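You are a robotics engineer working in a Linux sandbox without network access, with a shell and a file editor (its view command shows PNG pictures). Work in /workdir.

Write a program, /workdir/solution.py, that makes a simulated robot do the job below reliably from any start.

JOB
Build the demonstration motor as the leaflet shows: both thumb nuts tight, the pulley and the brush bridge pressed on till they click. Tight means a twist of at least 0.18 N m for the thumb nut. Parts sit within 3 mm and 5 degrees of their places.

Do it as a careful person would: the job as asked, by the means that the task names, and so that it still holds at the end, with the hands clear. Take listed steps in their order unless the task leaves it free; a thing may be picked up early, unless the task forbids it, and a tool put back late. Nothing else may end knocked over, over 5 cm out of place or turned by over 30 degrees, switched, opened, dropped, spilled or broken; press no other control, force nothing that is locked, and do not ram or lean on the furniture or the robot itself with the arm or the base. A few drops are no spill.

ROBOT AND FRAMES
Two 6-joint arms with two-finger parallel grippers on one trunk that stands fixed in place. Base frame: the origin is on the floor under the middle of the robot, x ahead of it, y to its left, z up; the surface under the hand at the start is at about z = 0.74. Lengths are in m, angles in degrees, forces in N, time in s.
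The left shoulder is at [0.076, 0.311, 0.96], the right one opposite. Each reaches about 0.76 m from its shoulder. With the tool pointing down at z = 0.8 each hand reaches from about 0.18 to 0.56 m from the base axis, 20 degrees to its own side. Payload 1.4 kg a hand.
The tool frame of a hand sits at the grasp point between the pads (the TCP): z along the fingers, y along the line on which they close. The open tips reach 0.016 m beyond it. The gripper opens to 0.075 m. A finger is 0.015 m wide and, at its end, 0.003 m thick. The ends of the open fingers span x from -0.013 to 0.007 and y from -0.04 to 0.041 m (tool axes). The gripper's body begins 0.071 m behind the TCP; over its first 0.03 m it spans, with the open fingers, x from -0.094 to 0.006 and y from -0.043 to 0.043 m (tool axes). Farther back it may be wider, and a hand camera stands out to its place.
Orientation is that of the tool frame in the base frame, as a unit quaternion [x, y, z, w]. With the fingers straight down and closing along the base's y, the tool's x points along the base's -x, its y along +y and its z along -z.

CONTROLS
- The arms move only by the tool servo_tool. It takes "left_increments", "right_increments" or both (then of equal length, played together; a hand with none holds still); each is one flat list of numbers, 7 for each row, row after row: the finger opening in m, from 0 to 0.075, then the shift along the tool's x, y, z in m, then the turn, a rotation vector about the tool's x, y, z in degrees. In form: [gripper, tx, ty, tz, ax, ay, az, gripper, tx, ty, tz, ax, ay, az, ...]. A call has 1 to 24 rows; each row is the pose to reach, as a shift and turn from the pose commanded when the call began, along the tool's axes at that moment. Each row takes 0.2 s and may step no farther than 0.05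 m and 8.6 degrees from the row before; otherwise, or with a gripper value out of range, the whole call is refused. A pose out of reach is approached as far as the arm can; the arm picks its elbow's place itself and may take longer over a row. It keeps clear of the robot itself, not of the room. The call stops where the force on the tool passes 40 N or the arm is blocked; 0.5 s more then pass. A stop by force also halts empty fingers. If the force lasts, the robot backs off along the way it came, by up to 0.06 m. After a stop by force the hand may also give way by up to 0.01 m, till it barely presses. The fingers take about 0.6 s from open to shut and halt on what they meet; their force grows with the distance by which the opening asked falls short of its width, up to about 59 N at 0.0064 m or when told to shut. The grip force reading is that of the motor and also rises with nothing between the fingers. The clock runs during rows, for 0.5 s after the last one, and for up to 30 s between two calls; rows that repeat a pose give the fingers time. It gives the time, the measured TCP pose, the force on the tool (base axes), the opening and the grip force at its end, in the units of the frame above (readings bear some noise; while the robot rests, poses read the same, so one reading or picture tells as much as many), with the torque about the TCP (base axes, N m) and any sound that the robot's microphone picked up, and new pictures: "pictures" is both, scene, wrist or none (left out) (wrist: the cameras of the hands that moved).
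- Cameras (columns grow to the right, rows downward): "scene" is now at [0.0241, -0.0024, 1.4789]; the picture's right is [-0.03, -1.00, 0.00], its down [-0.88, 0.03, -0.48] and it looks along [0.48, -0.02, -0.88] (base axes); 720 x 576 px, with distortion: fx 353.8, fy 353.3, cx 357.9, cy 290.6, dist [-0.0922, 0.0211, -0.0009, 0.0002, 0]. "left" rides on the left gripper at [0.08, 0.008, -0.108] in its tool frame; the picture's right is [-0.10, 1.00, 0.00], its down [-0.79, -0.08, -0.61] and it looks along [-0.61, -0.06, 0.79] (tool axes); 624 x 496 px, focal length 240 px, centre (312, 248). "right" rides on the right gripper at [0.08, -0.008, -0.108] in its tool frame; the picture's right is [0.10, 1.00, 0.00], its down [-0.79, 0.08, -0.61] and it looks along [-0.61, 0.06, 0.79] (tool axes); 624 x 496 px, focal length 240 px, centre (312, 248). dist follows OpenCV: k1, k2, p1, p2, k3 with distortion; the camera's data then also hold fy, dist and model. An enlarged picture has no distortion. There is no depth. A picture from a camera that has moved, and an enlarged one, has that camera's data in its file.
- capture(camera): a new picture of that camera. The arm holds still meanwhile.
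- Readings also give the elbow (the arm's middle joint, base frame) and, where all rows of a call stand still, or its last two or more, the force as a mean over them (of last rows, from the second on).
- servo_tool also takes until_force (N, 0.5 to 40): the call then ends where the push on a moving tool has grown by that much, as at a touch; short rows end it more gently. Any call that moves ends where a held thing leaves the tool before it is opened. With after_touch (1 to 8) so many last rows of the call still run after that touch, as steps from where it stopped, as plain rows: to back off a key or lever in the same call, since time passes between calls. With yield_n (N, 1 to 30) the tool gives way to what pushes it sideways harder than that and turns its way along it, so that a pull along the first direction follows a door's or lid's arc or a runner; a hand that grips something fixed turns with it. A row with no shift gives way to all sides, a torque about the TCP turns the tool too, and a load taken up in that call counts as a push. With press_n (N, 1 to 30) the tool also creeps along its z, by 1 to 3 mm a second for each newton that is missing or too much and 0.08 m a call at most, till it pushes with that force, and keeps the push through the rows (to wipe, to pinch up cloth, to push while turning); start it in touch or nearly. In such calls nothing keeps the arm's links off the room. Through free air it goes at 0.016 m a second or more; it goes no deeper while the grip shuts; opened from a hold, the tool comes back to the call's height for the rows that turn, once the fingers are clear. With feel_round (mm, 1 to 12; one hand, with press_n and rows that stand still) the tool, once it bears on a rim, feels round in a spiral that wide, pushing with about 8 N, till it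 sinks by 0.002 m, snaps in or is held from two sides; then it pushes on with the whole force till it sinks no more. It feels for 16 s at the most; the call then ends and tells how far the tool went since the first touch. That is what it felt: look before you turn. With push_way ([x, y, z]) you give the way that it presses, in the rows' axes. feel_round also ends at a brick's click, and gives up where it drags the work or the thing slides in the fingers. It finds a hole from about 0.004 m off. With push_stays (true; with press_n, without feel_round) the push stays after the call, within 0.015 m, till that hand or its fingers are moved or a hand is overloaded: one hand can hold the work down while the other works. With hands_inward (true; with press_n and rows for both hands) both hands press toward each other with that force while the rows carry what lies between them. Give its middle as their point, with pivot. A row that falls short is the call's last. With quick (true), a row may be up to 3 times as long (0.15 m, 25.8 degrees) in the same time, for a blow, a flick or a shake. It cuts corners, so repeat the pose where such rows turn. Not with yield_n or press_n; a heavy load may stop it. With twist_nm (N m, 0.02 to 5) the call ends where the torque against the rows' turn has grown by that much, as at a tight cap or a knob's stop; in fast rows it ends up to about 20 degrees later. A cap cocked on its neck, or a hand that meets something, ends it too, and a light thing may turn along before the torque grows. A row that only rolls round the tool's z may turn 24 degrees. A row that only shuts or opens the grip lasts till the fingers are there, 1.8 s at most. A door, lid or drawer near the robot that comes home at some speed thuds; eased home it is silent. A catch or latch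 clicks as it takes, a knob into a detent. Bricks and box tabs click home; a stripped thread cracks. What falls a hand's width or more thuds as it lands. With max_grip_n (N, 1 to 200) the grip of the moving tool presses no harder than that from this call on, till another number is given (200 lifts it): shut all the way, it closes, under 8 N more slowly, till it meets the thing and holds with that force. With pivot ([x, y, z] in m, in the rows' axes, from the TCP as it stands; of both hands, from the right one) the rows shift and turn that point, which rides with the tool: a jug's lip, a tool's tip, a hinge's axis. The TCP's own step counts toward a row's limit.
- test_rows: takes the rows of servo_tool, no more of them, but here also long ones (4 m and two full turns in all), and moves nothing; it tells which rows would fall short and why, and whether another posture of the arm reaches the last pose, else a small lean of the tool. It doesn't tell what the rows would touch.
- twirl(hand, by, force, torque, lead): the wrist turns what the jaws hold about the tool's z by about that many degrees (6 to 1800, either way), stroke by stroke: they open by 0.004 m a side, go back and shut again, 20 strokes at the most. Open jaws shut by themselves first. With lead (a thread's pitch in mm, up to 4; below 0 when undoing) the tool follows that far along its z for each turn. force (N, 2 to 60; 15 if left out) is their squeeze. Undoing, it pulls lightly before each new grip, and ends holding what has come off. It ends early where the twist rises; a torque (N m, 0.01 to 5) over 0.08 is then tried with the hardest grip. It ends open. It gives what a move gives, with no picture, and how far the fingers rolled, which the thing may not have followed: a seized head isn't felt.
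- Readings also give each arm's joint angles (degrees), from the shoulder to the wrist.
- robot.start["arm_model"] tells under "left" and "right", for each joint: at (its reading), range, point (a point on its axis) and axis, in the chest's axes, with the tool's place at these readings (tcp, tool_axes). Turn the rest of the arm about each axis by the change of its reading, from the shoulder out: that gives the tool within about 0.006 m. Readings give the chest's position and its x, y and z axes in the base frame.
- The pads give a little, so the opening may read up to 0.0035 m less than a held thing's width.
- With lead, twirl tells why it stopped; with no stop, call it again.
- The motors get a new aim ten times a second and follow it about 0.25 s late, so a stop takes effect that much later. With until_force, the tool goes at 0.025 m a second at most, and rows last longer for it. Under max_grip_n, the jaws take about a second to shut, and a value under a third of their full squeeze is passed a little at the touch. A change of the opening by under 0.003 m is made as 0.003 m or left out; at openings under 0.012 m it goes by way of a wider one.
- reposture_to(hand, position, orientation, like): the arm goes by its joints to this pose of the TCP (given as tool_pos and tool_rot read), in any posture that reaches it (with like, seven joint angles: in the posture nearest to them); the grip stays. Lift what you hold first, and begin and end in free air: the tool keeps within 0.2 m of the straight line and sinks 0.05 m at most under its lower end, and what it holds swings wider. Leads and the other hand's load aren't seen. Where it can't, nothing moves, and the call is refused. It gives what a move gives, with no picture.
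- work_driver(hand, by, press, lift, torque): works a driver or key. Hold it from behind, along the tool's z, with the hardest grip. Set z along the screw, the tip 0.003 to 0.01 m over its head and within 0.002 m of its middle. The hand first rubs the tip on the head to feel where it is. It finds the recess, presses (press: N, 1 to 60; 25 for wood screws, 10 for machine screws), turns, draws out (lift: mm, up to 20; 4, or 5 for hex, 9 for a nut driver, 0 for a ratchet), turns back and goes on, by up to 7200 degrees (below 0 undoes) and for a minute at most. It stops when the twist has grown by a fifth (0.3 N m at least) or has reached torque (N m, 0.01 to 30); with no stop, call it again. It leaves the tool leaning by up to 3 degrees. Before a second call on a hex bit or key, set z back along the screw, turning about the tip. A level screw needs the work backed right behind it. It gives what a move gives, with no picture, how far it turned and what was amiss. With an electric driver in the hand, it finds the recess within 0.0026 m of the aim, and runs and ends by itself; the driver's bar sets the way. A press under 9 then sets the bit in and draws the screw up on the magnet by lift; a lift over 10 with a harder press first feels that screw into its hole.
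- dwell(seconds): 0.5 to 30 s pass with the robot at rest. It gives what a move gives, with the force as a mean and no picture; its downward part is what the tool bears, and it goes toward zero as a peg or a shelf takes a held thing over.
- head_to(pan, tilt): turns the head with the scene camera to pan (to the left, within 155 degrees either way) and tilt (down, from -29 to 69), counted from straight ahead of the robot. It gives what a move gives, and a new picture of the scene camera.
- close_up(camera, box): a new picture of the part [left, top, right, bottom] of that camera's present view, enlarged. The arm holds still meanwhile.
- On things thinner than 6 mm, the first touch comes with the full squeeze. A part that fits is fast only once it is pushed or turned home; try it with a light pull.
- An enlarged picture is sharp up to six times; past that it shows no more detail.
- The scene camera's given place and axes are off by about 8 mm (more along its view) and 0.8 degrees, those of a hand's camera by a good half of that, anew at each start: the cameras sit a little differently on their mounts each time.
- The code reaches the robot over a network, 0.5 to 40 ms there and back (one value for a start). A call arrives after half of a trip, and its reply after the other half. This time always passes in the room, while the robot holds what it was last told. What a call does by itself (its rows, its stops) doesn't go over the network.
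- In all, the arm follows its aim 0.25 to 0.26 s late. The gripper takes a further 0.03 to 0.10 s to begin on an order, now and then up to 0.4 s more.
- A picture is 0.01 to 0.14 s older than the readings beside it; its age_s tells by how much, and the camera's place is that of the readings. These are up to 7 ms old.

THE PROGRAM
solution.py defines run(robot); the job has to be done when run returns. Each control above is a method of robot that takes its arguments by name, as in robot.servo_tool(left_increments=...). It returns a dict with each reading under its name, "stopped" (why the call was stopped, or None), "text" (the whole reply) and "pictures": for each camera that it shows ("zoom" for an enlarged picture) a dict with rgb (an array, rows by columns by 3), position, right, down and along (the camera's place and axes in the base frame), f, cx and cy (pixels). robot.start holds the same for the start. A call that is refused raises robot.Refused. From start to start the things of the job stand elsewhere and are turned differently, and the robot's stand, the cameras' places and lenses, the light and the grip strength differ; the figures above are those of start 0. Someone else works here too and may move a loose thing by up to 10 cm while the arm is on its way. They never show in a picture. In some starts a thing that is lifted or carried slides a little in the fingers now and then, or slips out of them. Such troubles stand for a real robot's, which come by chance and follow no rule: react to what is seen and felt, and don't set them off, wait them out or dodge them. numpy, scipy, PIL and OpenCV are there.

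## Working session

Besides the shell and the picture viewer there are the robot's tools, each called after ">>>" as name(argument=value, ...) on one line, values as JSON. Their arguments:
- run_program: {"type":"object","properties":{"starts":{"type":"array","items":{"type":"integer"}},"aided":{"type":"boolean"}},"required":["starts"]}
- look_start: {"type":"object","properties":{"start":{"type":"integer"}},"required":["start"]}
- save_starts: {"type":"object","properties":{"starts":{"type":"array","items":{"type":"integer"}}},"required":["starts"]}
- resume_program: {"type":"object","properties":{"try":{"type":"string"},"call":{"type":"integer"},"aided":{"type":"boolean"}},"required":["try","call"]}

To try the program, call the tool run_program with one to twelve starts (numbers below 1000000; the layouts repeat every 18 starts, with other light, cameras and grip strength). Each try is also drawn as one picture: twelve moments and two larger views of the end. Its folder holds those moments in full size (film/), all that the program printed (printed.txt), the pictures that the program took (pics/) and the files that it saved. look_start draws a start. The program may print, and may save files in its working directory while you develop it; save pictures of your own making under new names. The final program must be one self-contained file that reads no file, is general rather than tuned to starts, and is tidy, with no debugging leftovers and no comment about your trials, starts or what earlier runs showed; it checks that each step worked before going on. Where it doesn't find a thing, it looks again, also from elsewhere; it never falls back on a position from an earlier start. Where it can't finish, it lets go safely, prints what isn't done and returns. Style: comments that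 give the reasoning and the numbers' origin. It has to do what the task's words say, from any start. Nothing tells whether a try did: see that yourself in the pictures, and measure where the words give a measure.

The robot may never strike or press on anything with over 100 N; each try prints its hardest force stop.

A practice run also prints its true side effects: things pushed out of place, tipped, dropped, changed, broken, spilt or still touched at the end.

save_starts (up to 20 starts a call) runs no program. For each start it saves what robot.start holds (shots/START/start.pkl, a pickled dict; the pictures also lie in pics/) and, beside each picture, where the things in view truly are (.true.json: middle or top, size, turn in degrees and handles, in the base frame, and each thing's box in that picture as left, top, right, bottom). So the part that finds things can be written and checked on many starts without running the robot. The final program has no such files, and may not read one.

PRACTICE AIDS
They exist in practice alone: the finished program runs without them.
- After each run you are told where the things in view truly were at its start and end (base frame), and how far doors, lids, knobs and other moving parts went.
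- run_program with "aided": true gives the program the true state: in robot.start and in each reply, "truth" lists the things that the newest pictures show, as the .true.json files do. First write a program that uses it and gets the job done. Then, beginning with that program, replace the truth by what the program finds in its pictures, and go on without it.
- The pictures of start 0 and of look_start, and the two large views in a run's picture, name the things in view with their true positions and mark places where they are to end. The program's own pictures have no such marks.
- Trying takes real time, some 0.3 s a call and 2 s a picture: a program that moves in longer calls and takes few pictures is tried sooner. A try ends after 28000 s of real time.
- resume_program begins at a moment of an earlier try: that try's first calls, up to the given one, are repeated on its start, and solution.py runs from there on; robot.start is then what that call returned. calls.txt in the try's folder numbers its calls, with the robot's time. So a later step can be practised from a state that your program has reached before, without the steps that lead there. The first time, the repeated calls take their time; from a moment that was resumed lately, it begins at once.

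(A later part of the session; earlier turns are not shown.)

```bash
cd /workdir; cat src/e_world.py
```

```text
# ---------------------------------------------------------------- what lies on the table

class Thing:
    """A thing with its pose; T is None while it isn't known where it is. on_base: its pose in the
    base's frame, if it is on there. seat: the place that it has been put in. top: the way that its
    upper face pointed when it was last let go of."""

    def __init__(self, kind):
        self.kind, self.T, self.on_base, self.seat = kind, None, None, None
        self.held, self.fastened, self.top = False, False, UP

    @property
    def middle(self):
        return apply(self.T, self.kind.middle)

    @property
    def body(self):
        return self.kind.shape, self.T


def top_view(views, grain=0.0012):
    """Pictures from one eye, joined as if that camera looked straight down on the table."""
    eye = views[0].eye
    size = (int(1.4 / grain), int(0.7 / grain))         # y from 0.65 to -0.75, x from 0.82 to 0.12
    f = (eye[2] - TABLE) / grain
    top = View({'rgb': np.zeros((*size[::-1], 3), np.uint8), 'f': f, 'cx': (0.65 - eye[1]) / grain, 'cy': (0.82 - eye[0]) / grain},
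               pose(eye, np.array([(0, -1, 0), (-1, 0, 0), (0, 0, -1)]).T), views[0].white)
    rays = top.ray(np.dstack(np.meshgrid(np.arange(size[0]), np.arange(size[1]))))
    best = np.full(size[::-1], -1e9)
    for view in views:
        uv = view.project(eye + rays).astype(np.float32)
        inner = np.minimum(uv, view.size - 1 - uv).min(2)
        use = (inner > best) & (inner > 0)
        top.rgb[use], best[use] = cv2.remap(view.rgb, uv, None, cv2.INTER_CUBIC)[use], inner[use]
    return top


def polygon(mask):
    return cv2.approxPolyDP(cv2.convexHull(cv2.findNonZero(mask.astype(np.uint8))), 4, True)[:, 0]


def lies_flat(kind, T, within=3.0):
    up = np.abs(T[2, :3])
    return (max(up[2], math.hypot(up[0], up[1])) if kind.round else up.max()) > math.cos(math.radians(within))


class World:
    def __init__(self):
        self.base = Thing(BASE)
        # Tall things come first, since they may hide the low ones.
        self.parts = [Thing(k) for k in (ARMATURE, RED, BLUE, POST, POST, BRIDGE, PULLEY, BAR, BAR, NUT, NUT)]
        self.table, self.walls, self.boards, self.cradle, self.leaflet = None, [], [], None, None
        self.extra = []                                 # the hand, while its camera's picture is searched

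    def bodies(self, but=()):
        things = [t.body for t in [self.base, *self.parts] if t.T is not None and not t.held and t not in but]
        return things + [b for b in (self.cradle, self.leaflet) if b] + self.extra

    def put(self, part, T):
        if part.kind in (BAR, PULLEY) and T[:3, 2] @ (part.top + 0.3 * UP) < 0:      # their faces look alike
            T = T @ twins(part.kind)[2]
        part.T = T
        if part.kind is ARMATURE and self.cradle is None and abs(T[2, 3] - BOARD - 0.030) < 0.002:
            along = unit(T[:3, 2] * (1, 1, 0))
            self.cradle = CRADLE, pose(T[:3, 3], np.array([-UP, np.cross(along, -UP), along]).T)

    def room(self, body, but=(), far=0.03, graze=0.0):
        """The least gap (m), up to far, between a (shape, pose) pair and everything else. The
        table and the boards count as graze lower, since a fingertip may brush them."""
        P = apply(body[1], body[0].corners)
        low, high = P.min(0) - far, P.max(0) + far
        least = min(far, P[:, 2].min() - TABLE + graze, *(-(P[:, :2] @ wall[:2] + wall[2]).max() for wall in self.walls))
        for other in self.bodies(but) + [(shape, shifted(T, -graze * UP)) for shape, T in self.boards]:
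            Q = apply(other[1], other[0].corners)
            if np.all(Q.max(0) > low) and np.all(Q.min(0) < high):
                least = min(least, clearance(body, other, far))
        return least

    def move_base(self, T):
        self.base.T = pose((*T[:2, 3], PLATE)) @ rot('z', yaw_of(T))
        for part in self.parts:
            if part.on_base is not None:
                part.T = self.base.T @ part.on_base

    def ground(self, P, plate=True):
        """The height of the table, a board or the base's plate under these points."""
        z = np.full(len(P), TABLE)
        slabs = [(shape.corners.max(0), T, BOARD) for shape, T in self.boards]
        if plate and self.base.T is not None:
            slabs.append((BASE.high, self.base.T, PLATE))
        for half, T, height in slabs:
            z[np.all(np.abs(apply(inv(T), P)[:, :2]) < half[:2], axis=1)] = height
        return z

    def rested(self, kind, T, eye):
        """The pose, moved along the line of sight till the thing rests on what is under it: one
        picture tells a thing's direction well, but its distance badly."""
        for _ in range(2):
            P, ray = apply(T, kind.shape.P), apply(T, kind.middle) - eye
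            # Points within 2 mm of a board's edge may as well lie beside it.
            under = np.min([self.ground(P + d) for d in np.c_[circle(0.002, 4), np.zeros(4)]], axis=0)
            lift = (under - P[:, 2]).max()
            if kind is ARMATURE and abs(T[2, 2]) < 0.05 and under.max() == BOARD:
                lift = BOARD + 0.030 - T[2, 3]          # its axis in the cradle
            T = shifted(T, ray * lift / ray[2])
        return T

    def propped(self, thing, T):
        """Whether a board's edge or another thing is near enough to hold this one at a slant."""
        P = apply(T, thing.kind.shape.P[::3])
        under = [self.ground(P + d) for d in np.c_[circle(0.003, 4), np.zeros(4)]]
        return np.ptp(under) > 0 or any(depth_in(shape, apply(inv(S), P)).max() > -0.004 for shape, S in self.bodies([thing]))

    def refine(self, thing, T, view, reach=0.004, others=None):
        """Fits a thing that rests on the table. Only a hand's camera is near enough to tell its height."""
        kind, others = thing.kind, self.bodies([thing]) if others is None else others
        close = np.linalg.norm(view.eye - T[:3, 3]) < 0.45
        for again in (False, True):
            if kind is not BASE and not (close and again):
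                T = self.rested(kind, T, view.eye)
            found = fit(kind.shape, T, [view], others, reach, (T, (0.01, 0.01, 0.02 if kind is BASE else 0.005 if close else 0.002, 10, 10, 10)))
            T, reach = found.T, 0.002
            if found.support < 0.4 - 0.15 * close:
                break
        found = self.judge(kind, right_way_up(kind, found, view, others), view, others)
        if kind is not BASE and not close:
            found.T = self.rested(kind, found.T, view.eye)
        if not lies_flat(kind, T):
            found.support *= 0.97 if self.propped(thing, self.rested(kind, found.T, view.eye)) else 0.85
        return found

    @staticmethod
    def judge(kind, found, view, others):
        """Lowers a fit's support where little of the thing is in sight or its colour is wrong."""
        P = apply(found.T, kind.shape.filling)
        uv = view.project(P)
        seen = view.inside(uv) & ~hidden(view.eye, P, others)
        colour = view.smooth(1)[tuple(uv[seen].astype(int).T[::-1])]
        share = kind.paint(*tones(colour, view.white)).mean() if seen.any() else 0.0
        found.support *= min(1.0, 0.6 + share) * min(1.0, 0.4 + 1.5 * seen.mean())
        if kind is BASE:                                # red and blue on the right sides?
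            uv = view.project(apply(found.T, [[(x * MM, k * (POCKET_Y + y) * MM, 0.011) for x in range(-10, 36, 5) for y in (-12, 12)]
                                              for k in (-1, 1)]))
            uv = np.clip(uv, 0, view.size - 1).astype(int)
            r, b, _ = tones(view.smooth(1)[uv[..., 1], uv[..., 0]], view.white)
            found.support *= 1.0 if (r - b)[0].mean() > (r - b)[1].mean() + 0.3 else 0.5
        return found

    def near(self, thing, view, centre, reach):
        """The best fit within reach of centre: lying flat, if that fits well, else in any attitude."""
        kind, others, best = thing.kind, self.bodies([thing]), Fit(None, -1)
        flat = np.abs(kind.attitudes[:, 2]).max(1) > 0.999
        for attitudes in (kind.attitudes[flat], kind.attitudes[~flat]):
            if len(attitudes) and best.support < 0.87:
                for T in search(kind, attitudes, view, centre, reach, others):
                    best = max(best, self.refine(thing, T, view, 0.003 + 0.04 * kind.radius, others), key=lambda f: f.support)
        return best

    def find(self, thing, view, tries=4):
        """The best fit of a thing at the largest patches of its colour that nothing else explains."""
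        kind = thing.kind
        height = PLATE + BASE.middle[2] if kind is BASE else BOARD + 0.5 * np.median(kind.size)
        px = view.f / np.linalg.norm(view.on_level(view.size / 2, height) - view.eye)
        # A part may lie on the base's plate, so only what stands on the plate is left out.
        known = [(shape, T) for shape, T in self.bodies([thing]) if shape is not BASE.shape or kind in (RED, BLUE, BAR)]
        free = self.table_mask(view, height) * (1 - cv2.dilate(covered(view, known), np.ones((3, 3))))

        def density(paint, width):
            patch = cv2.morphologyEx(paint(*view.tones()) * free, cv2.MORPH_OPEN, np.ones((max(2, int(width * px)),) * 2))
            return cv2.stackBlur(patch.astype(np.float32), (int(min(np.median(kind.size), 0.09) * px) * 2 + 1,) * 2)
        weight = density(kind.paint, 0.004)
        if kind is BASE:                                # white, with some red and some blue near
            weight *= np.minimum(1, 40 * np.sqrt(np.abs(density(RED.paint, 0) * density(BLUE.paint, 0))))
        best = Fit(None)
        for _ in range(tries):
            _, most, _, uv = cv2.minMaxLoc(weight)
            if most < 0.08 or best.support > GOOD_FIT:
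                break
            found = self.near(thing, view, view.on_level(uv, height), 0.006 + 0.4 * kind.radius)
            best = max(best, found, key=lambda f: f.support)
            cv2.circle(weight, uv, int(0.9 * kind.radius * px), 0, -1)
        return best

    def on_table(self, P, margin=0.0):
        return (P[..., :2] @ self.table[:, :2].T + self.table[:, 2]).max(-1) < -margin

    def table_mask(self, view, height):
        uv = np.dstack(np.meshgrid(*(np.arange(0, n, 4) + 1.5 for n in view.size)))
        mask = self.on_table(view.on_level(uv, height), 0.003) & (view.ray(uv)[..., 2] < 0)
        return cv2.resize(mask.astype(np.uint8), tuple(view.size), interpolation=cv2.INTER_NEAREST)

    def find_table(self, top):
        mask = cv2.morphologyEx(is_table(*top.tones()).astype(np.uint8), cv2.MORPH_OPEN, np.ones((7, 7)))
        _, labels, stats, _ = cv2.connectedComponentsWithStats(mask)
        large = np.flatnonzero(stats[1:, 4] > 0.1 * stats[1:, 4].max()) + 1
        self.table = ConvexHull(top.on_level(polygon(np.isin(labels, large)), TABLE)[:, :2]).equations
        self.walls = self.table[self.table[:, 0] > -0.5]    # one may stand at any edge but the robot's

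    def find_leaflet(self, top):
        """The leaflet is the white sheet that runs out of the far side of the top view."""
        self.leaflet = None
        mask = BASE.paint(*top.tones()) & (cv2.dilate(covered(top, self.bodies()), np.ones((7, 7))) == 0)
        mask &= self.table_mask(top, TABLE) > 0
        mask = cv2.morphologyEx(cv2.morphologyEx(mask.astype(np.uint8), cv2.MORPH_OPEN, np.ones((3, 3))), cv2.MORPH_CLOSE, np.ones((5, 5)))
        _, labels, stats, _ = cv2.connectedComponentsWithStats(mask)
        far = [i for i in range(1, len(stats)) if stats[i, 1] < 12 and stats[i, 4] > 500]
        if far:
            hull = top.on_level(polygon(np.isin(labels, far)), TABLE)
            a, b = max(zip(hull, np.roll(hull, 1, 0)), key=lambda ab: abs(ab[0][1] - ab[1][1]) * (ab[0][0] + ab[1][0] < 2 * hull[:, 0].max() - 0.01))
            sheet = Shape(20)                           # 0.42 m wide, 0.265 m tall, leaning back
            sheet.box(-4, 190, -218, 218, 0, 2)
            sheet.solid([(x, y, z) for y in (-218, 218) for x, z in ((-4, 0), (190, 0), (50, 270), (130, 270))])
            self.leaflet = sheet.done(), pose((a + b) / 2) @ rot('z', wrap(math.degrees(math.atan2(*(b - a)[1::-1])) + 90, 180))

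    def find_boards(self, top):
        tone = top.tones()
        plate = cv2.dilate(covered(top, [b for b in (self.base.body, self.leaflet) if b]), np.ones((7, 7)))
        self.boards = []
        for paint in (is_green_board, is_cream_board):
            mask = cv2.morphologyEx((paint(*tone) & (plate == 0)).astype(np.uint8), cv2.MORPH_OPEN, np.ones((5, 5)))
            count, labels, stats, middles = cv2.connectedComponentsWithStats(mask)
            patches = [i for i in range(1, count) if stats[i, 4] > 300 and self.on_table(top.on_level(middles[i], BOARD))]
            if patches:
                main = max(patches, key=lambda i: stats[i, 4])
                pieces = [i for i in patches if np.linalg.norm(middles[i] - middles[main]) < 150]
                P = top.on_level(np.argwhere(np.isin(labels, pieces))[:, ::-1], BOARD)[:, :2]
                middle, (a, b), angle = cv2.minAreaRect((P / MM).astype(np.float32))
                slab = Shape(10)
                slab.box(-a / 2 - 1.5, a / 2 + 1.5, -b / 2 - 1.5, b / 2 + 1.5, 0, 6)     # blur trims the patch
                self.boards.append((slab.done(), pose((middle[0] * MM, middle[1] * MM, TABLE)) @ rot('z', angle)))


GOOD_FIT, FAIR_FIT = 0.78, 0.6      # right fits find 0.8 to 0.95 of their edges, wrong ones under 0.6


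def right_way_up(kind, found, view, others):
    """A post's top has the brass of the bearing, and a magnet's letter stands nearer its top."""
    if kind is POST:
        spots = [(x, y, z) for x in (-9, 9) for y in (-5, 0, 5) for z in (46.5 if y == 0 else 50,)]
        spots += [(x, y, 53.5) for x in (-6, 0, 6) for y in (-5, 5)]
        def mark(r, b, v): return np.clip(-b, 0, 1)
    elif kind in (RED, BLUE):
        spots = [(x, y, z) for x in range(-10, 11, 2) for y in (-10, 10) for z in range(46, 59, 2)]
        def mark(r, b, v): return np.clip(1 - 2 * np.hypot(r, b), 0, 1)
    else:
        return found
    marks = []
    for T in (found.T, found.T @ pose(kind.middle) @ rot('x', 180) @ pose(-kind.middle)):
        P = apply(T, np.array(spots) * MM)
        uv = view.project(P)
        seen = view.inside(uv) & ~hidden(view.eye, P, [(kind.shape, T), *others], 0.0012)
        colour = view.smooth(1)[tuple(np.rint(uv[seen]).astype(int).T[::-1])]
        marks.append((mark(*tones(colour, view.white)).mean() if seen.any() else 0.12 * (kind is POST), T))
    if marks[1][0] > marks[0][0] + 0.03:
        found.T = marks[1][1]
    return found


def plate_white(view, T):
    """The plate's colour, from spots of it that nothing stands on."""
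    uv = view.project(apply(T, [(x * MM, y * MM, 0) for x in range(-115, 116, 10) for y in (-58, -40, 40, 58) if abs(x - 12) > 40]))
    uv = uv[view.inside(uv)].astype(int)
    colours = view.smooth(1)[uv[:, 1], uv[:, 0]]
    return np.median(colours[colours.min(1) >= np.median(colours.min(1))], axis=0)


def rough_white(view):
    """The brightest twelfth of the middle of a top view is plate and cream board."""
    h, w = view.rgb.shape[:2]
    colours = view.rgb[h // 4:3 * h // 4:3, w // 4:4 * w // 5:3].reshape(-1, 3).astype(np.float32)
    return np.median(colours[colours.min(1) > np.percentile(colours.min(1), 92)], axis=0)


def levelling(T, eye):
    """The correction of a camera's pose that puts the base, as it saw it, flat on the table."""
    tilt = pose(eye, level(T[:3, 2])) @ pose(-eye)
    return shifted(tilt, (0, 0, PLATE - (tilt @ T)[2, 3]))
```

```bash
cd /workdir; cat src/f_arm.py
```

```text
# ---------------------------------------------------------------- the arms
# The numbers below were measured by comparing the readings with what the hand cameras saw.

GIVE = np.array([0, 0.089, 0.056, 0.5, 0.55, 0])        # degrees that each joint bends per N m
BAND = np.array([0.2, 0.62, 0.35, 0.3, 0.33, 0.27])     # degrees by which friction holds it back
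BIAS = np.array([0, 0.05, -0.35, 0.05, 0, 0])           # degrees by which its aim must lead in any case
STIFF = np.array([80, 80, 80, 10, 10, 10])              # N m that each motor pulls per radian off its aim
# What differs from start to start: six joint offsets (degrees), the shift of the scene camera's
# frame against the arm's (mm), and the hand camera's shift (mm) and turn (degrees) on its mount.
ERRORS = np.r_[0.5, -0.9, 0, 0, 0, 0, [0] * 9]
ERROR_SPREAD = np.r_[1.3, 0.7, 0.9, 3, 2.5, 3, 10, 10, 4, [3.5] * 3, [0.5] * 3]
MOUNT = {hand: pose((0.0797, 0.0078 * k, -0.1086)) @ rot('z', 90 + 5.6 * k) @ rot('x', -37.75) for hand, k in SIDE.items()}
OPEN = 0.075
PADS = np.array([0, 0, 0.008])                          # the middle of the fingertips' pads


class Trouble(Exception):
    """A step didn't go as planned."""


def joint_axes(frames):
    """A point on each joint's axis, and its direction."""
    shoulder, elbow, pitch, wrist, _ = frames
    return (np.array([apply(shoulder, (-SHOULDER_R, 0, 0))] + [T[:3, 3] for T in (shoulder, elbow, pitch, wrist, wrist)]),
            np.array([UP, shoulder[:3, 1], elbow[:3, 1], pitch[:3, 1], -wrist[:3, 0], -wrist[:3, 2]]))


def jacobian(hand, q, point=(0, 0, 0)):
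    """How a point of the tool shifts (m) and turns (radians) for a radian of each joint."""
    frames = links(hand, q)
    places, axes = joint_axes(frames)
    return np.vstack([np.cross(axes, apply(frames[-1], point) - places).T, axes.T])


def sag(hand, q):
    """How far the joints bend under the arm's own weight, taken as five point masses (kg)."""
    shoulder, elbow, pitch, wrist, tcp = frames = links(hand, q)
    masses = np.array([apply(shoulder, (0, 0, 0.13)), apply(elbow, (0.13, 0, 0.05)), apply(pitch, (0, 0, -0.05)),
                       wrist[:3, 3], apply(tcp, (-0.03, 0, -0.1))])
    places, axes = joint_axes(frames)
    borne = 9.81 * np.triu(np.tile([1.2, 1.0, 0.4, 0.3, 0.8], (6, 1)), -1)
    lever = borne @ masses - borne.sum(1, keepdims=True) * places
    return GIVE * (lever[:, 0] * axes[:, 1] - lever[:, 1] * axes[:, 0])


def small_pose(x):
    return pose(x[:3] * MM, turn(np.radians(x[3:])))


def eased(n):
    t = np.arange(1, n + 1) / n
    return 0.3 * t + 0.7 * t * t * (3 - 2 * t)


class Arm:
    """One arm. Its poses are true ones, in the frame of the scene camera; its joint angles are
    those that the motors read."""

    def __init__(self, robot, hand):
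        self.robot, self.hand, self.errors = robot, hand, ERRORS.copy()
        self.opening, self.load, self.grasp = OPEN, None, None      # grasp: the load's pose in the tool
        self.hold, self.white, self.walls = None, None, []
        self.bias, self.clicked, self.unsure = BIAS, False, False
        self.take(robot.start)
        self.command, self.strained = self.q.copy(), np.zeros(6)

    def take(self, reply):
        self.reply = reply
        read = pose(reply[self.hand + '_tool_pos'], Rotation.from_quat(reply[self.hand + '_tool_rot']).as_matrix())
        q, finer = joints_read(self.hand, reply), ik(self.hand, read)
        self.q = finer if np.abs(finer - q).max() < 0.5 else q
        self.width = reply[self.hand + '_grip_width']
        self.force = np.array(reply.get(self.hand + '_mean force', reply[self.hand + '_ft_force']))
        self.torque = np.array(reply[self.hand + '_torque'])
        heard = ' '.join(line for line in reply.get('text', '').splitlines() if line.startswith('heard'))
        self.clicked = (self.clicked or 'snap' in heard or 'click' in heard) and 'pop' not in heard

    def lose_load(self):
        self.load.T, self.load.held, self.load = None, False, None

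    # ---- where the hand truly is

    def pose_at(self, q, errors=None, bent=None):
        errors = self.errors if errors is None else errors
        T = fk(self.hand, q + errors[:6] + (sag(self.hand, q) if bent is None else bent))
        return shifted(T, self.offset(errors))

    def offset(self, errors):
        """The joint offsets move the TCP least near this working posture."""
        key = errors[:9].tobytes()
        if getattr(self, 'offset_of', None) != key:
            q = ik(self.hand, pose((0.38, 0.3 * SIDE[self.hand], 0.8)) @ DOWN)
            self.offset_of = key
            self.shift = (fk(self.hand, q) - fk(self.hand, q + errors[:6] + sag(self.hand, q)))[:3, 3] + errors[6:9] * MM
        return self.shift

    def joints_for(self, T):
        q = ik(self.hand, shifted(T, -self.offset(self.errors))) - self.errors[:6]
        return q - sag(self.hand, q)

    def leeway(self, T, q):
        """The degrees left to the joints' limits. Every 1.25 mm that the arm keeps from the robot's
        stand and the walls, beyond the first 12, count as one."""
        return np.minimum(slack(q), 800 * (berth(self.hand, T, q, self.walls) - 0.012))

    def spare(self, T):
        """The leeway at this pose, or at each of many."""
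        return self.leeway(T, ik(self.hand, shifted(T, -self.offset(self.errors))) - self.errors[:6])

    def reaches(self, T, spare=2.0):
        return self.spare(T) > spare

    @property
    def T(self):
        return self.pose_at(self.q)

    @property
    def mount(self):
        return MOUNT[self.hand] @ small_pose(self.errors[9:])

    def shape(self, opening=None, camera=True):
        return make_hand(round((self.width if opening is None else opening) / MM) / 2, camera)

    def calibrate(self, sightings, fingers):
        """Fits the errors to sightings, each (joints, a thing's pose in the camera's frame, its
        pose on the table), and to the fit of the fingers in the camera's frame."""
        bends = [sag(self.hand, q) for q, _, _ in sightings]

        def misses(x):
            mount, out = MOUNT[self.hand] @ small_pose(x[9:]), [(x - ERRORS) / ERROR_SPREAD]
            for (q, seen, true), bent in zip(sightings, bends):
                T = self.pose_at(q, x, bent) @ mount @ seen
                out += [(T[:3, 3] - true[:3, 3]) / 0.0008, np.degrees(rotvec(T @ inv(true))) / 0.3]
            if fingers is not None:
                T = mount @ fingers
                out += [T[:3, 3] / 0.0003, np.degrees(rotvec(T)) / 0.5]
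            return np.concatenate(out)
        self.errors = least_squares(misses, self.errors, loss='soft_l1', f_scale=2, x_scale=ERROR_SPREAD).x
        return misses(self.errors)[len(ERRORS):]

    # ---- pictures

    def look(self, P=None, half=0.05, white=None):
        """A picture of the hand's camera: all of it, or enlarged to half (m) round a point."""
        camera = self.T @ self.mount
        if P is not None:
            X = apply(inv(camera), P)
            u, w = (312, 248) + 240 * X[:2] / max(X[2], 0.03), max(42, 240 * half / max(X[2], 0.03))
            if w < 220:
                u = np.clip(u, (1.26 * w, w), (624 - 1.26 * w, 496 - w))
                box = [int(v) for v in (u[0] - 1.26 * w, u[1] - w, u[0] + 1.26 * w, u[1] + w)]
                return View(self.robot.close_up(camera=self.hand, box=box)['pictures']['zoom'], camera, white)
        return View(self.robot.capture(camera=self.hand)['pictures'][self.hand], camera, white)

    # ---- moving

    def strain(self, q, push=(0, 0, 0), bear=1.0):
        """How far the command must lead for the hand to bear that share of its load's weight and
        to push with a force (N) and perhaps a torque (N m) at the pads, in the base's axes."""
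        torques = np.r_[push, 0, 0, 0][:6] @ jacobian(self.hand, q, PADS)
        if self.load:
            torques += 9.81 * self.load.kind.mass * bear * jacobian(self.hand, q, apply(self.grasp, self.load.kind.middle))[2]
        return np.degrees(torques / STIFF)

    def commands(self, path, push, bear):
        """The command for each joint vector of a path: it leads by what friction takes away."""
        at, way, out = self.q, np.zeros(6), []
        aim = np.clip(self.command - self.strained, at + self.bias - BAND, at + self.bias + BAND)
        fading = self.strained - self.strain(at, push, bear)
        for i, q in enumerate(path):
            moves = np.abs(q - at) > 0.06
            way = np.where(moves, np.sign(q - at), way)
            aim, at = np.where(moves, q + self.bias + way * BAND, aim), np.where(moves, q, at)
            self.strained = self.strain(q, push, bear) + fading * max(0.0, 1 - (i + 1) / min(3, len(path)))
            out.append(aim + self.strained)
        return out, way

    def send(self, commands, **how):
        """Plays joint commands as rows, split where a step would be longer than a row may be.
        Returns why the arm was stopped, if it was."""
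        steps, last, longer = [], self.command, 3 if how.get('quick') else 1
        for q in np.clip(commands, Q_LOW + (0, 0, FOREARM_BEND + 2, 0, 0, 0), Q_HIGH):
            d, a = gap(fk(self.hand, last), fk(self.hand, q))
            n = 1 + int(max(d / 0.044, a / 7.6) / longer)
            steps += [last + (q - last) * (i + 1) / n for i in range(n)]
            last = q
        for i in range(0, len(steps), 24):
            back, rows = inv(fk(self.hand, self.command)), []
            for q in steps[i:i + 24]:
                D = back @ fk(self.hand, q)
                rows += [self.opening, *D[:3, 3], *np.degrees(rotvec(D))]
            self.take(self.robot.servo_tool(**{self.hand + '_increments': [float(v) for v in rows]}, **how))
            self.command, stopped = steps[i:i + 24][-1], self.reply['stopped']
            if stopped:
                log('STOPPED', self.hand, stopped)
                self.command, self.strained, self.unsure = self.q.copy(), np.zeros(6), True
                if self.load and 'left the tool' in stopped:
                    self.lose_load()
                return stopped

    def restate(self):
        """Rows count from the robot's aim, which it changes unasked when it is stopped or keeps
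        clear of itself. In free air, a change of posture to where the arm is sets that aim anew."""
        T, q0 = fk(self.hand, self.command), self.q
        try:
            self.take(self.robot.reposture_to(hand=self.hand, position=T[:3, 3].tolist(), like=self.reply[self.hand + '_joint angles'],
                                              orientation=Rotation.from_matrix(T[:3, :3]).as_quat().tolist()))
            self.unsure = False
        except self.robot.Refused as e:
            log('RESTATE REFUSED', self.hand, e)
            self.unsure = True
        if np.abs(self.q - q0).max() > 0.7: log('RESTATE', self.hand, (self.q - q0).round(1), (self.q - self.command).round(1), self.reply['stopped'])
        if self.load and 'left the tool' in (self.reply['stopped'] or ''):
            self.lose_load()
            raise Trouble('the load slipped out of the %s hand' % self.hand)

    def follow(self, path, learn=False, push=(0, 0, 0), bear=1.0):
        """Runs along joint vectors. learn: the way ends in free air, so what it falls short by
        tells how far the commands must lead on a way that goes on like it."""
        if np.min(slack(np.array(path))) < min(-4, slack(self.q) - 2):
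            raise Trouble('the way leaves the %s arm\'s reach' % self.hand)
        commands, way = self.commands(path, push, bear)
        stopped = self.send(commands + commands[-1:])
        if stopped:
            raise Trouble('the %s arm was stopped: %s' % (self.hand, stopped))
        if learn:
            self.bias = np.clip(self.bias + 0.5 * np.abs(way) * np.clip(path[-1] - self.q, -0.5, 0.5), BIAS - 0.8, BIAS + 0.8)

    def swing(self, q0, q1):
        A, B = fk(self.hand, q0), fk(self.hand, q1)
        n = 1 + int(max(gap(A, B)[0] / 0.028, np.abs(q1 - q0).max() / 5))
        return [q0 + (q1 - q0) * t for t in eased(n)]

    def move(self, T, speed=0.06, **how):
        """Goes straight to a pose, at about this speed (m/s)."""
        start = self.T
        d, a = gap(start, T)
        self.follow([self.joints_for(blend(start, T, t)) for t in eased(max(2, 1 + int(max(d, a * 0.003) / (0.2 * speed))))], **how)

    def approach(self, T, out, *distances):
        """Comes toward a pose against the direction out, by steps. Each joint then keeps its way
        and its friction, so that the last step lands within about half a millimetre."""
        for d in distances:
            self.move(shifted(T, d * out), learn=True)

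    def steer(self, T, point, out, least=0.0):
        """How far (m) a point of the tool lies beside its line through T along out, and the change
        of the joints that brings it there, by at least so much, and turns the tool right about that
        line. It falls mostly to the wrist, whose friction is the smallest."""
        u, v, _ = level(out)
        S, now = np.array([np.r_[u, 0, 0, 0], np.r_[v, 0, 0, 0], np.r_[0, 0, 0, out]]), self.T
        J = S @ jacobian(self.hand, self.q, point)
        miss = S @ np.r_[apply(T, point) - apply(now, point), rotvec(T @ inv(now))]
        beside = math.hypot(*miss[:2])
        miss[:2] *= max(1.0, least / (beside + 1e-6))
        return beside, np.degrees((J / STIFF).T @ np.linalg.solve(J / STIFF @ J.T, miss))

    def wiggle(self, change, point, out, force, torque, easing):
        """Changes its command, and meanwhile eases its push by so much (N), lets a sideways force (N)
        circle once at a point of the tool and a torque (N m) swing about the direction out."""
        J, centre = jacobian(self.hand, self.q, point), self.command + change
        u, v, _ = level(out)
        wrenches = [np.r_[force * (math.cos(a) * u + math.sin(a) * v) + easing * math.sin(a / 3) * out, torque * math.sin(1.5 * a) * out]
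                    for a in np.arange(1, 12) * np.pi / 4]
        if self.send([centre + np.degrees(w @ J / STIFF) for w in wrenches] + [centre]):
            raise Trouble('the %s arm was stopped' % self.hand)

    def grip(self, opening, force=200):
        self.opening = opening
        self.send([self.command], max_grip_n=force)
        return self.width
```

```bash
cd /workdir; cat src/g_cell.py src/h_grasp.py
```

```text
# ---------------------------------------------------------------- looking and getting about

class Cell:
    """The robot at its table: what it knows of the things there, and how its arms get round them."""

    def __init__(self, robot):
        self.robot, self.world = robot, World()
        self.arms = [Arm(robot, hand) for hand in SIDE]
        self.scene, self.levelled, self.white = None, np.eye(4), None
        self.trying, self.shunned = None, []            # the grip in use, and those that brought trouble

    # ---- free space

    def room(self, arm, T, opening=None, but=(), load=True, far=0.03):
        """The least gap (m) that the hand and its load would keep at this pose."""
        mine = [(arm.shape(opening), T)] + ([(arm.load.kind.shape, T @ arm.grasp)] if arm.load and load else [])
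        return min(self.world.room(body, but, far) for body in mine)

    def route(self, arm, goal):
        """A way by the joints that keeps 15 mm off everything, or as much as its ends do."""
        def room(q):
            return self.room(arm, arm.pose_at(q), far=0.016)
        ends = [(arm.pose_at(q), min(0.015, room(q) - 0.001)) for q in (arm.q, goal)]
        least = min(0, *(arm.leeway(arm.pose_at(q), q) for q in (arm.q, goal))) - 0.5

        def clear(q):
            T = arm.pose_at(q)
            return arm.leeway(T, q) > least and room(q) >= min(0.015, *(r + 0.1 * gap(T, E)[0] for E, r in ends))
        rng, up = np.random.default_rng(0), np.array([0, -1, 0, 0.6, 0, 0])
        routes = [[]] + [[arm.q + a * up, goal + b * up] for a, b in ((0, 8), (8, 0), (8, 8), (16, 16), (28, 28))]
        routes += [[q + rng.uniform(0, 30) * up + rng.normal(0, 10, 6) for q in (arm.q, goal)] for _ in range(40)]
        for via in routes:
            stops = [arm.q, *np.clip(np.reshape(via, (-1, 6)), Q_LOW + 1, Q_HIGH - 1), goal]
            path = [q for a, b in zip(stops, stops[1:]) for q in arm.swing(a, b)]
            if all(clear(q) and clear((p + q) / 2) for p, q in zip([arm.q] + path, path)):
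                return path
        raise Trouble('no free way for the %s arm' % arm.hand)

    def travel(self, arm, goal):
        """Goes to a pose or to joint angles, round whatever is in the way."""
        q = arm.joints_for(goal) if goal.ndim == 2 else goal
        if slack(q) < -3:
            raise Trouble('out of the %s arm\'s reach' % arm.hand)
        if arm.unsure:
            arm.restate()
        if np.abs(q - arm.q).max() > 1.5:
            arm.bias = BIAS
            arm.follow(self.route(arm, q))
            arm.restate()

    def park(self, *arms):
        """Draws the arms up and a little outward, where they hide nothing from the scene camera."""
        for arm in arms or self.arms:
            self.travel(arm, np.array([30.0 * SIDE[arm.hand], -15, 95, 82, 90, 0]))

    # ---- the scene camera

    def zoom(self, P, half):
        """The scene camera's picture, enlarged to half (m) round a point."""
        X = apply(inv(self.levelled @ camera_of(self.scene)), P)
        x, f = X[:2] / X[2], self.scene['f']
        u, w = (self.scene['cx'], self.scene['cy']) + f * x * (1 + self.scene['dist'][0] * x @ x), f * half / X[2]
        box = np.clip([*(u - w), *(u + w)], 0, self.scene['rgb'].shape[1::-1] * 2).astype(int).tolist()
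        picture = self.robot.close_up(camera='scene', box=box)['pictures']['zoom']
        return View(picture, self.levelled @ camera_of(picture), self.white)

    def overview(self):
        return top_view([self.zoom((0.41, y, PLATE), 0.33) for y in (0.22, -0.3)])

    def first_look(self):
        """Finds the base and levels the scene camera by it, then finds all that stays in place."""
        world = self.world
        self.park()
        self.scene = self.robot.head_to(pan=0, tilt=60)['pictures']['scene']
        top = self.overview()
        top.white = self.white = rough_white(top)
        world.find_table(top)
        world.find_leaflet(top)
        found = world.find(world.base, top)
        if found.support < 0.45:
            raise Trouble('the base is not to be seen')
        view = self.zoom(found.T[:3, 3], 0.15)
        T = fit(BASE.shape, found.T, [view], reach=0.008).T
        self.levelled, self.white = levelling(T, view.eye) @ self.levelled, plate_white(view, T)
        world.base.T = levelling(T, view.eye) @ T
        top = self.overview()
        world.find_table(top)
        world.find_leaflet(top)
        world.find_boards(top)
        for arm in self.arms:
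            arm.walls = world.walls
        for part in world.parts:
            self.spot(part, top)

    def spot(self, part, top):
        """Searches the top view for a part, and fits it in an enlarged picture."""
        world, part.T = self.world, None
        found = world.find(part, top)
        if found.T is not None:
            middle = apply(found.T, part.kind.middle)
            view = self.zoom(middle, 0.11)
            found = world.refine(part, found.T, view)
            if found.support < 0.87 or not lies_flat(part.kind, found.T):
                found = max(found, world.near(part, view, middle, 0.012), key=lambda f: f.support)
            if found.support > FAIR_FIT:
                world.put(part, found.T)
        return found.support

    def locate_base(self, top=None):
        """Fits the base afresh in the scene camera's picture, and searches for it if it has gone."""
        world, found = self.world, Fit(None)
        for wide in (False, True):
            if wide:
                mounted = [p for p in world.parts if p.on_base is not None]
                for part in mounted:
                    part.T = None
                before, world.base.T = world.base.T, None
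                guess = world.find(world.base, top or self.overview()).T
                world.move_base(before if guess is None else guess)
            view = self.zoom(world.base.T[:3, 3], 0.17)
            for reach in (0.005, 0.015):
                T = world.base.T
                found = max(found, fit(BASE.shape, T, [view], world.bodies([world.base]), reach, (T, (0.02, 0.02, 0.0005, 0.2, 0.2, 10))),
                            key=lambda f: f.support)
            log('base', '%.2f' % found.support, six(inv(world.base.T) @ found.T))
            if found.support > 0.7 or wide and found.support > 0.5:
                return world.move_base(found.T)
        raise Trouble('the base is not to be seen')

    def look_again(self):
        """Checks that the base and the loose parts are where they were, and searches for the rest."""
        world = self.world
        self.park()
        top = self.overview()
        self.locate_base(top)
        loose = [part for part in world.parts if part.on_base is None and not part.held]
        for part in loose:
            if part.T is not None:
                found = world.refine(part, part.T, top)
                if found.support < 0.55 or apart(part.kind, found.T, part.T) > 0.005:
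                    log('gone', part.kind.name, '%.2f' % found.support)
                    part.T = None
        for part in loose:
            if part.T is None:
                log('spot', part.kind.name, '%.2f' % self.spot(part, top))

    # ---- the hand cameras

    def viewpoint(self, arm, P, distance, yaw, tilt, roll=0.0):
        """The tool pose from which the hand's camera sees a point a little above its fingers."""
        T = rot('z', yaw) @ DOWN @ rot('y', tilt) @ rot('x', roll)
        camera = T @ arm.mount
        return shifted(T, P - distance * unit(camera[:3, 2] - 0.33 * camera[:3, 1]) - camera[:3, 3])

    def calibrate(self, arm, count=5):
        """Looks at the base from several postures, as unlike as may be, to learn the arm's errors."""
        base, rng = self.world.base.T, np.random.default_rng(0)
        postures = []
        for _ in range(600):
            T = self.viewpoint(arm, base[:3, 3], rng.uniform(0.22, 0.3), -SIDE[arm.hand] * 35 + rng.uniform(-130, 130),
                               rng.uniform(-30, 40), rng.uniform(-30, 30))
            if arm.reaches(T, 6) and len(postures) < 50 and self.room(arm, T, far=0.05) > 0.045:
                postures.append(arm.joints_for(T))
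        chosen = [min(postures, key=lambda q: abs(q[4] - 90) + abs(q[5]))]
        while len(chosen) < count:
            chosen.append(max(postures, key=lambda q: min(np.linalg.norm((q - c) * (1, 1, 1, 1, 1.5, 0.6)) for c in chosen)))
        sightings, finger_views, fingers = [], [], None
        for q in chosen[:1] + sorted(chosen[1:], key=lambda q: q[5]):
            self.travel(arm, q)
            view = arm.look(base[:3, 3], 0.15)
            others = self.world.bodies([self.world.base]) + [(arm.shape(camera=False), arm.T)]
            best = Fit(None)
            # The wrist may be off by 6 degrees either way, so the fit starts from a ring of guesses.
            for a in np.vstack([(0, 0), circle(3.3, 6), circle(6.5, 12)]):
                guess = view.T @ small_pose(np.r_[0, 0, 0, a, 0]) @ inv(view.T) @ base
                best = max(best, fit(BASE.shape, guess, [view], others, 0.012), key=lambda f: f.support)
                if best.support > GOOD_FIT:
                    break
            if best.support > 0.7:
                sightings.append((arm.q, inv(view.T) @ best.T, base))
                arm.white = plate_white(view, best.T)
            if len(finger_views) < 3:
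                finger_views.append(arm.look(apply(arm.T, (0, 0, -0.005)), 0.05))
                views = [View(v.picture, np.eye(4)) for v in finger_views]
                fingers = fit(arm.shape(camera=False), inv(MOUNT[arm.hand]), views, reach=0.008,
                              prior=(inv(MOUNT[arm.hand]), (0.004, 0.004, 0.004, 0.6, 0.6, 0.6)))
            miss = arm.calibrate(sightings, fingers.T)
            log('cal', arm.hand, q.round(), '%.2f %.2f' % (best.support, fingers.support), arm.errors.round(1), np.abs(miss).max().round(1))
        if len(sightings) < 3:
            raise Trouble('the %s hand\'s camera doesn\'t find the base' % arm.hand)

    def sweep(self, part):
        """Looks for a part that the scene camera doesn't show with the hand cameras, from beyond."""
        world = self.world
        for arm in self.arms if part.kind in (POST, BAR, NUT) else self.arms[::-1]:
            self.park(*(other for other in self.arms if other is not arm))
            for x, y in ((0.48, 0.3), (0.48, 0.05), (0.3, 0.05), (0.3, 0.3), (0.4, 0.45), (0.6, 0.25), (0.6, 0.05)):
                P = np.array([x, y * SIDE[arm.hand], TABLE])
                poses = [self.viewpoint(arm, P, 0.27, yaw, tilt) for tilt in (15, 0, -15, -30) for yaw in range(-120, 121, 30)]
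                poses = [T for T in poses if arm.reaches(T, 5) and self.room(arm, T) > 0.025]
                if poses:
                    self.travel(arm, max(poses, key=lambda T: -(T @ arm.mount)[2, 2]))
                    view, world.extra = arm.look(P, 0.19, arm.white), [(arm.shape(camera=False), arm.T)]
                    found, world.extra = world.find(part, view), []
                    note('sweep', view, [(part.kind.shape, found.T)], part.kind.name, '%.2f' % found.support)
                    if found.support > 0.68:
                        return world.put(part, found.T)
        raise Trouble('the %s is nowhere to be seen' % part.kind.name)


# ---------------------------------------------------------------- choosing grips

class Hold:
    """A way to grip a part: the tool's pose in the part's frame, the width between the pads, and
    a cost for how insecure it is."""

    def __init__(self, G, width, cost, lean):
        self.G, self.width, self.cost, self.lean = G, width, cost, lean


def make_holds(*faces, leans=range(-165, 181, 15)):
    """faces: (closing axis, width, heights of the pads' middle, cost), in mm. The fingers come from
    every side in steps of 15 degrees, and may stop a little short to keep their tips off the table."""
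    return [Hold(pose((0, 0, z * MM)) @ rot('z', 90 * (axis == 'x')) @ DOWN @ rot('y', lean) @ pose(-PADS - (0, 0, short * MM)),
                 width * MM, cost + 0.02 * short ** 2, lean)
            for axis, width, heights, cost in faces for z in heights for lean in leans for short in (0, 2, 4, 6)]


MAGNET_HOLDS = make_holds(('x', 50, (52, 35), 0), ('y', 20, (52, 35), 0))
HOLDS = {POST: make_holds(('y', 52, (38, 27), 0), ('x', 18, (38, 27), 0.2)),
         BAR: make_holds(('y', 52, (8,), 0.2), ('x', 18, (8,), 0)),
         NUT: make_holds(('y', 25.6, (11,), 0)),
         # To stand the pulley on edge, the hand must lean about 45 degrees at both ends and just clears the table.
         PULLEY: make_holds(('y', 34, (7.5,), 0)) + make_holds(('y', 34, (9.5,), 0.1), leans=(-48, -45, -38, 38)),
         ARMATURE: make_holds(('y', 44.4, (12,), 0)),
         RED: MAGNET_HOLDS, BLUE: MAGNET_HOLDS,
         BRIDGE: make_holds(('y', 52, (72, 62), 0), ('y', 52, (40,), 0.2), ('x', 16, (73,), 0.5))}


def turns(kind):
    """The turns after which a part does its job as before. None may go in upside down: even the
    pulley, whose faces look alike, catches only with the one that it lay on toward the collar."""
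    return np.array([rot('z', a) for a in range(0, 360, 15 if kind.round else 180)])


def aligned(kind, T, like):
    """Of the poses that look like T, the nearest to another."""
    T = min((T @ S for S in twins(kind)), key=lambda S: gap(S, like)[1] if not kind.round else -S[:3, 2] @ like[:3, 2])
    return pose(T[:3, 3], level(like[:3, 2], T[:3, 2]) @ like[:3, :3]) if kind.round else T


def squared(kind, T):
    """A round part's pose, turned about its axis till its y is level."""
    across = np.cross(UP, T[:3, 2])
    if not kind.round or np.linalg.norm(across) < 0.05:
        return T
    return pose(T[:3, 3], np.array([np.cross(unit(across), T[:3, 2]), unit(across), T[:3, 2]]).T)


def way_out(G):
    """Upward, as nearly as the open fingers can leave a thing."""
    return unit(UP - G[2, 1] * G[:3, 1])


class Grip:
    """A hold at a place: the tool's pose there, how wide the fingers may open, and a cost."""

    def __init__(self, hold, T, opening, cost):
        self.hold, self.T, self.opening, self.cost = hold, T, opening, cost


class Site:
    """Tells at what cost an arm can take or let go of a part at one pose, for each of its holds.
    The cost grows as the hand leans (by the weight upright), as its joints near their limits and
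    as it comes close to other things. way: the shift that it must be able to make with the part."""

    def __init__(self, cell, arm, part, T, way=0.05 * UP, upright=1.5, holds=None):
        self.cell, self.arm, self.part, self.T, self.way = cell, arm, part, squared(part.kind, T), way
        self.holds = holds or HOLDS[part.kind]
        P = self.poses = (self.T @ turns(part.kind))[None] @ np.array([hold.G for hold in self.holds])[:, None]
        ground = cell.world.ground(apply(self.T, [part.kind.middle]), plate=False)[0]
        floor = min(ground, apply(self.T, part.kind.shape.corners)[:, 2].min()) + 0.0012
        fine = (P[..., 2, 2] < -0.25) & (np.abs(P[..., 2, 1]) < 0.75)
        fine[fine] = (P[fine][:, 2, :3] @ make_hand(15).corners.T).min(1) + P[fine][:, 2, 3] > floor
        P, self.bounds = P[fine], np.full(fine.shape, np.inf)
        spare = np.minimum(arm.spare(P), arm.spare(shifted(P, way)))
        cost = (1 - np.minimum(spare, 20) / 20) ** 2 * 2 + upright * (1 + P[:, 2, 2] + 2 * P[:, 2, 1] ** 2)
        self.bounds[fine] = np.where(spare > 3, cost, np.inf)
        self.costs, self.grips = self.bounds.min(1), {}         # as if nothing were in the way, till checked

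    def grip(self, h):
        """The best grip with hold number h, or None."""
        if h not in self.grips:
            best = None
            for i in np.argsort(self.bounds[h]):
                if self.bounds[h, i] < (best.cost - 0.05 if best else np.inf):
                    found = self.rate(self.holds[h], self.poses[h, i], self.bounds[h, i])
                    best = found if found and (best is None or found.cost < best.cost) else best
            self.grips[h], self.costs[h] = best, best.cost if best else np.inf
        return self.grips[h]

    def rate(self, hold, G, cost=0.0):
        best = None
        cost += 1.2 * sum(d < 0.03 and a < 25 for d, a in (gap(G, T) for T in self.cell.shunned))
        for play in (0.016, 0.008):
            opening = min(OPEN, hold.width + play)
            hand = self.arm.shape(opening)
            room = clearance((hand, G), (self.part.kind.shape, self.T), 0.004) + 0.005
            for shift in [out * way_out(G) for out in (0, 0.015, 0.03, 0.05)] + [self.way]:
                if room > 0.002:
                    room = min(room, self.cell.world.room((hand, shifted(G, shift)), [self.part], 0.008, 0.007))
            rated = cost + 3 * (1 - min(room, 0.008) / 0.008) ** 2 + 40 * (0.016 - play)
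            if room > 0.002 and (best is None or rated < best.cost):
                best = Grip(hold, G, opening, rated)
            if room >= 0.007 or room < -0.003:
                break
        return best


def cheapest_chain(sites, ends, limit):
    """The cheapest chain of moves for a part from the first pose to one that may be the last.
    sites[a][i] is arm a's Site at pose i, and ends[i] the cost of ending there. A move costs 1
    and its two grips. Grips are checked against the surroundings only once a chain counts on them.
    Returns the cost and the moves, each (site, grip, site, grip), or None beyond the limit."""
    insecure = np.array([hold.cost for hold in sites[0][0].holds], np.float32)
    costs = np.array([[site.costs for site in row] for row in sites], np.float32)
    moves = np.stack([(costs + costs[:, i:i + 1] + insecure).min(2) for i in range(len(ends))], 1) + 1
    for _ in range(1500):
        step, ahead = moves.min(0) + np.diag(np.full(len(ends), np.inf)), [np.array(ends, float)]
        for _ in range(4):
            ahead.append(np.minimum(ahead[0], (step + ahead[-1]).min(1)))
        total = ahead.pop()[0]
        if total >= limit:
            return None
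        chain, i, checked = [], 0, True
        while not chain or ahead and (step[i] + ahead[-1]).min() < ends[i]:
            j = (step[i] + ahead.pop()).argmin()
            a = moves[:, i, j].argmin()
            h = (costs[a, i] + costs[a, j] + insecure).argmin()
            for k in (i, j):
                if h not in sites[a][k].grips or costs[a, k, h] != np.float32(sites[a][k].costs[h]):
                    sites[a][k].grip(h)
                    checked &= sites[a][k].costs[h] < costs[a, k, h] + 0.15
                    costs[a, k, h] = sites[a][k].costs[h]
                    moves[a, k] = moves[a, :, k] = (costs[a] + costs[a, k] + insecure).min(1) + 1
            chain.append((sites[a][i], sites[a][i].grips[h], sites[a][j], sites[a][j].grips[h]))
            i = j
            if not checked:
                break
        if checked:
            return total, chain
```

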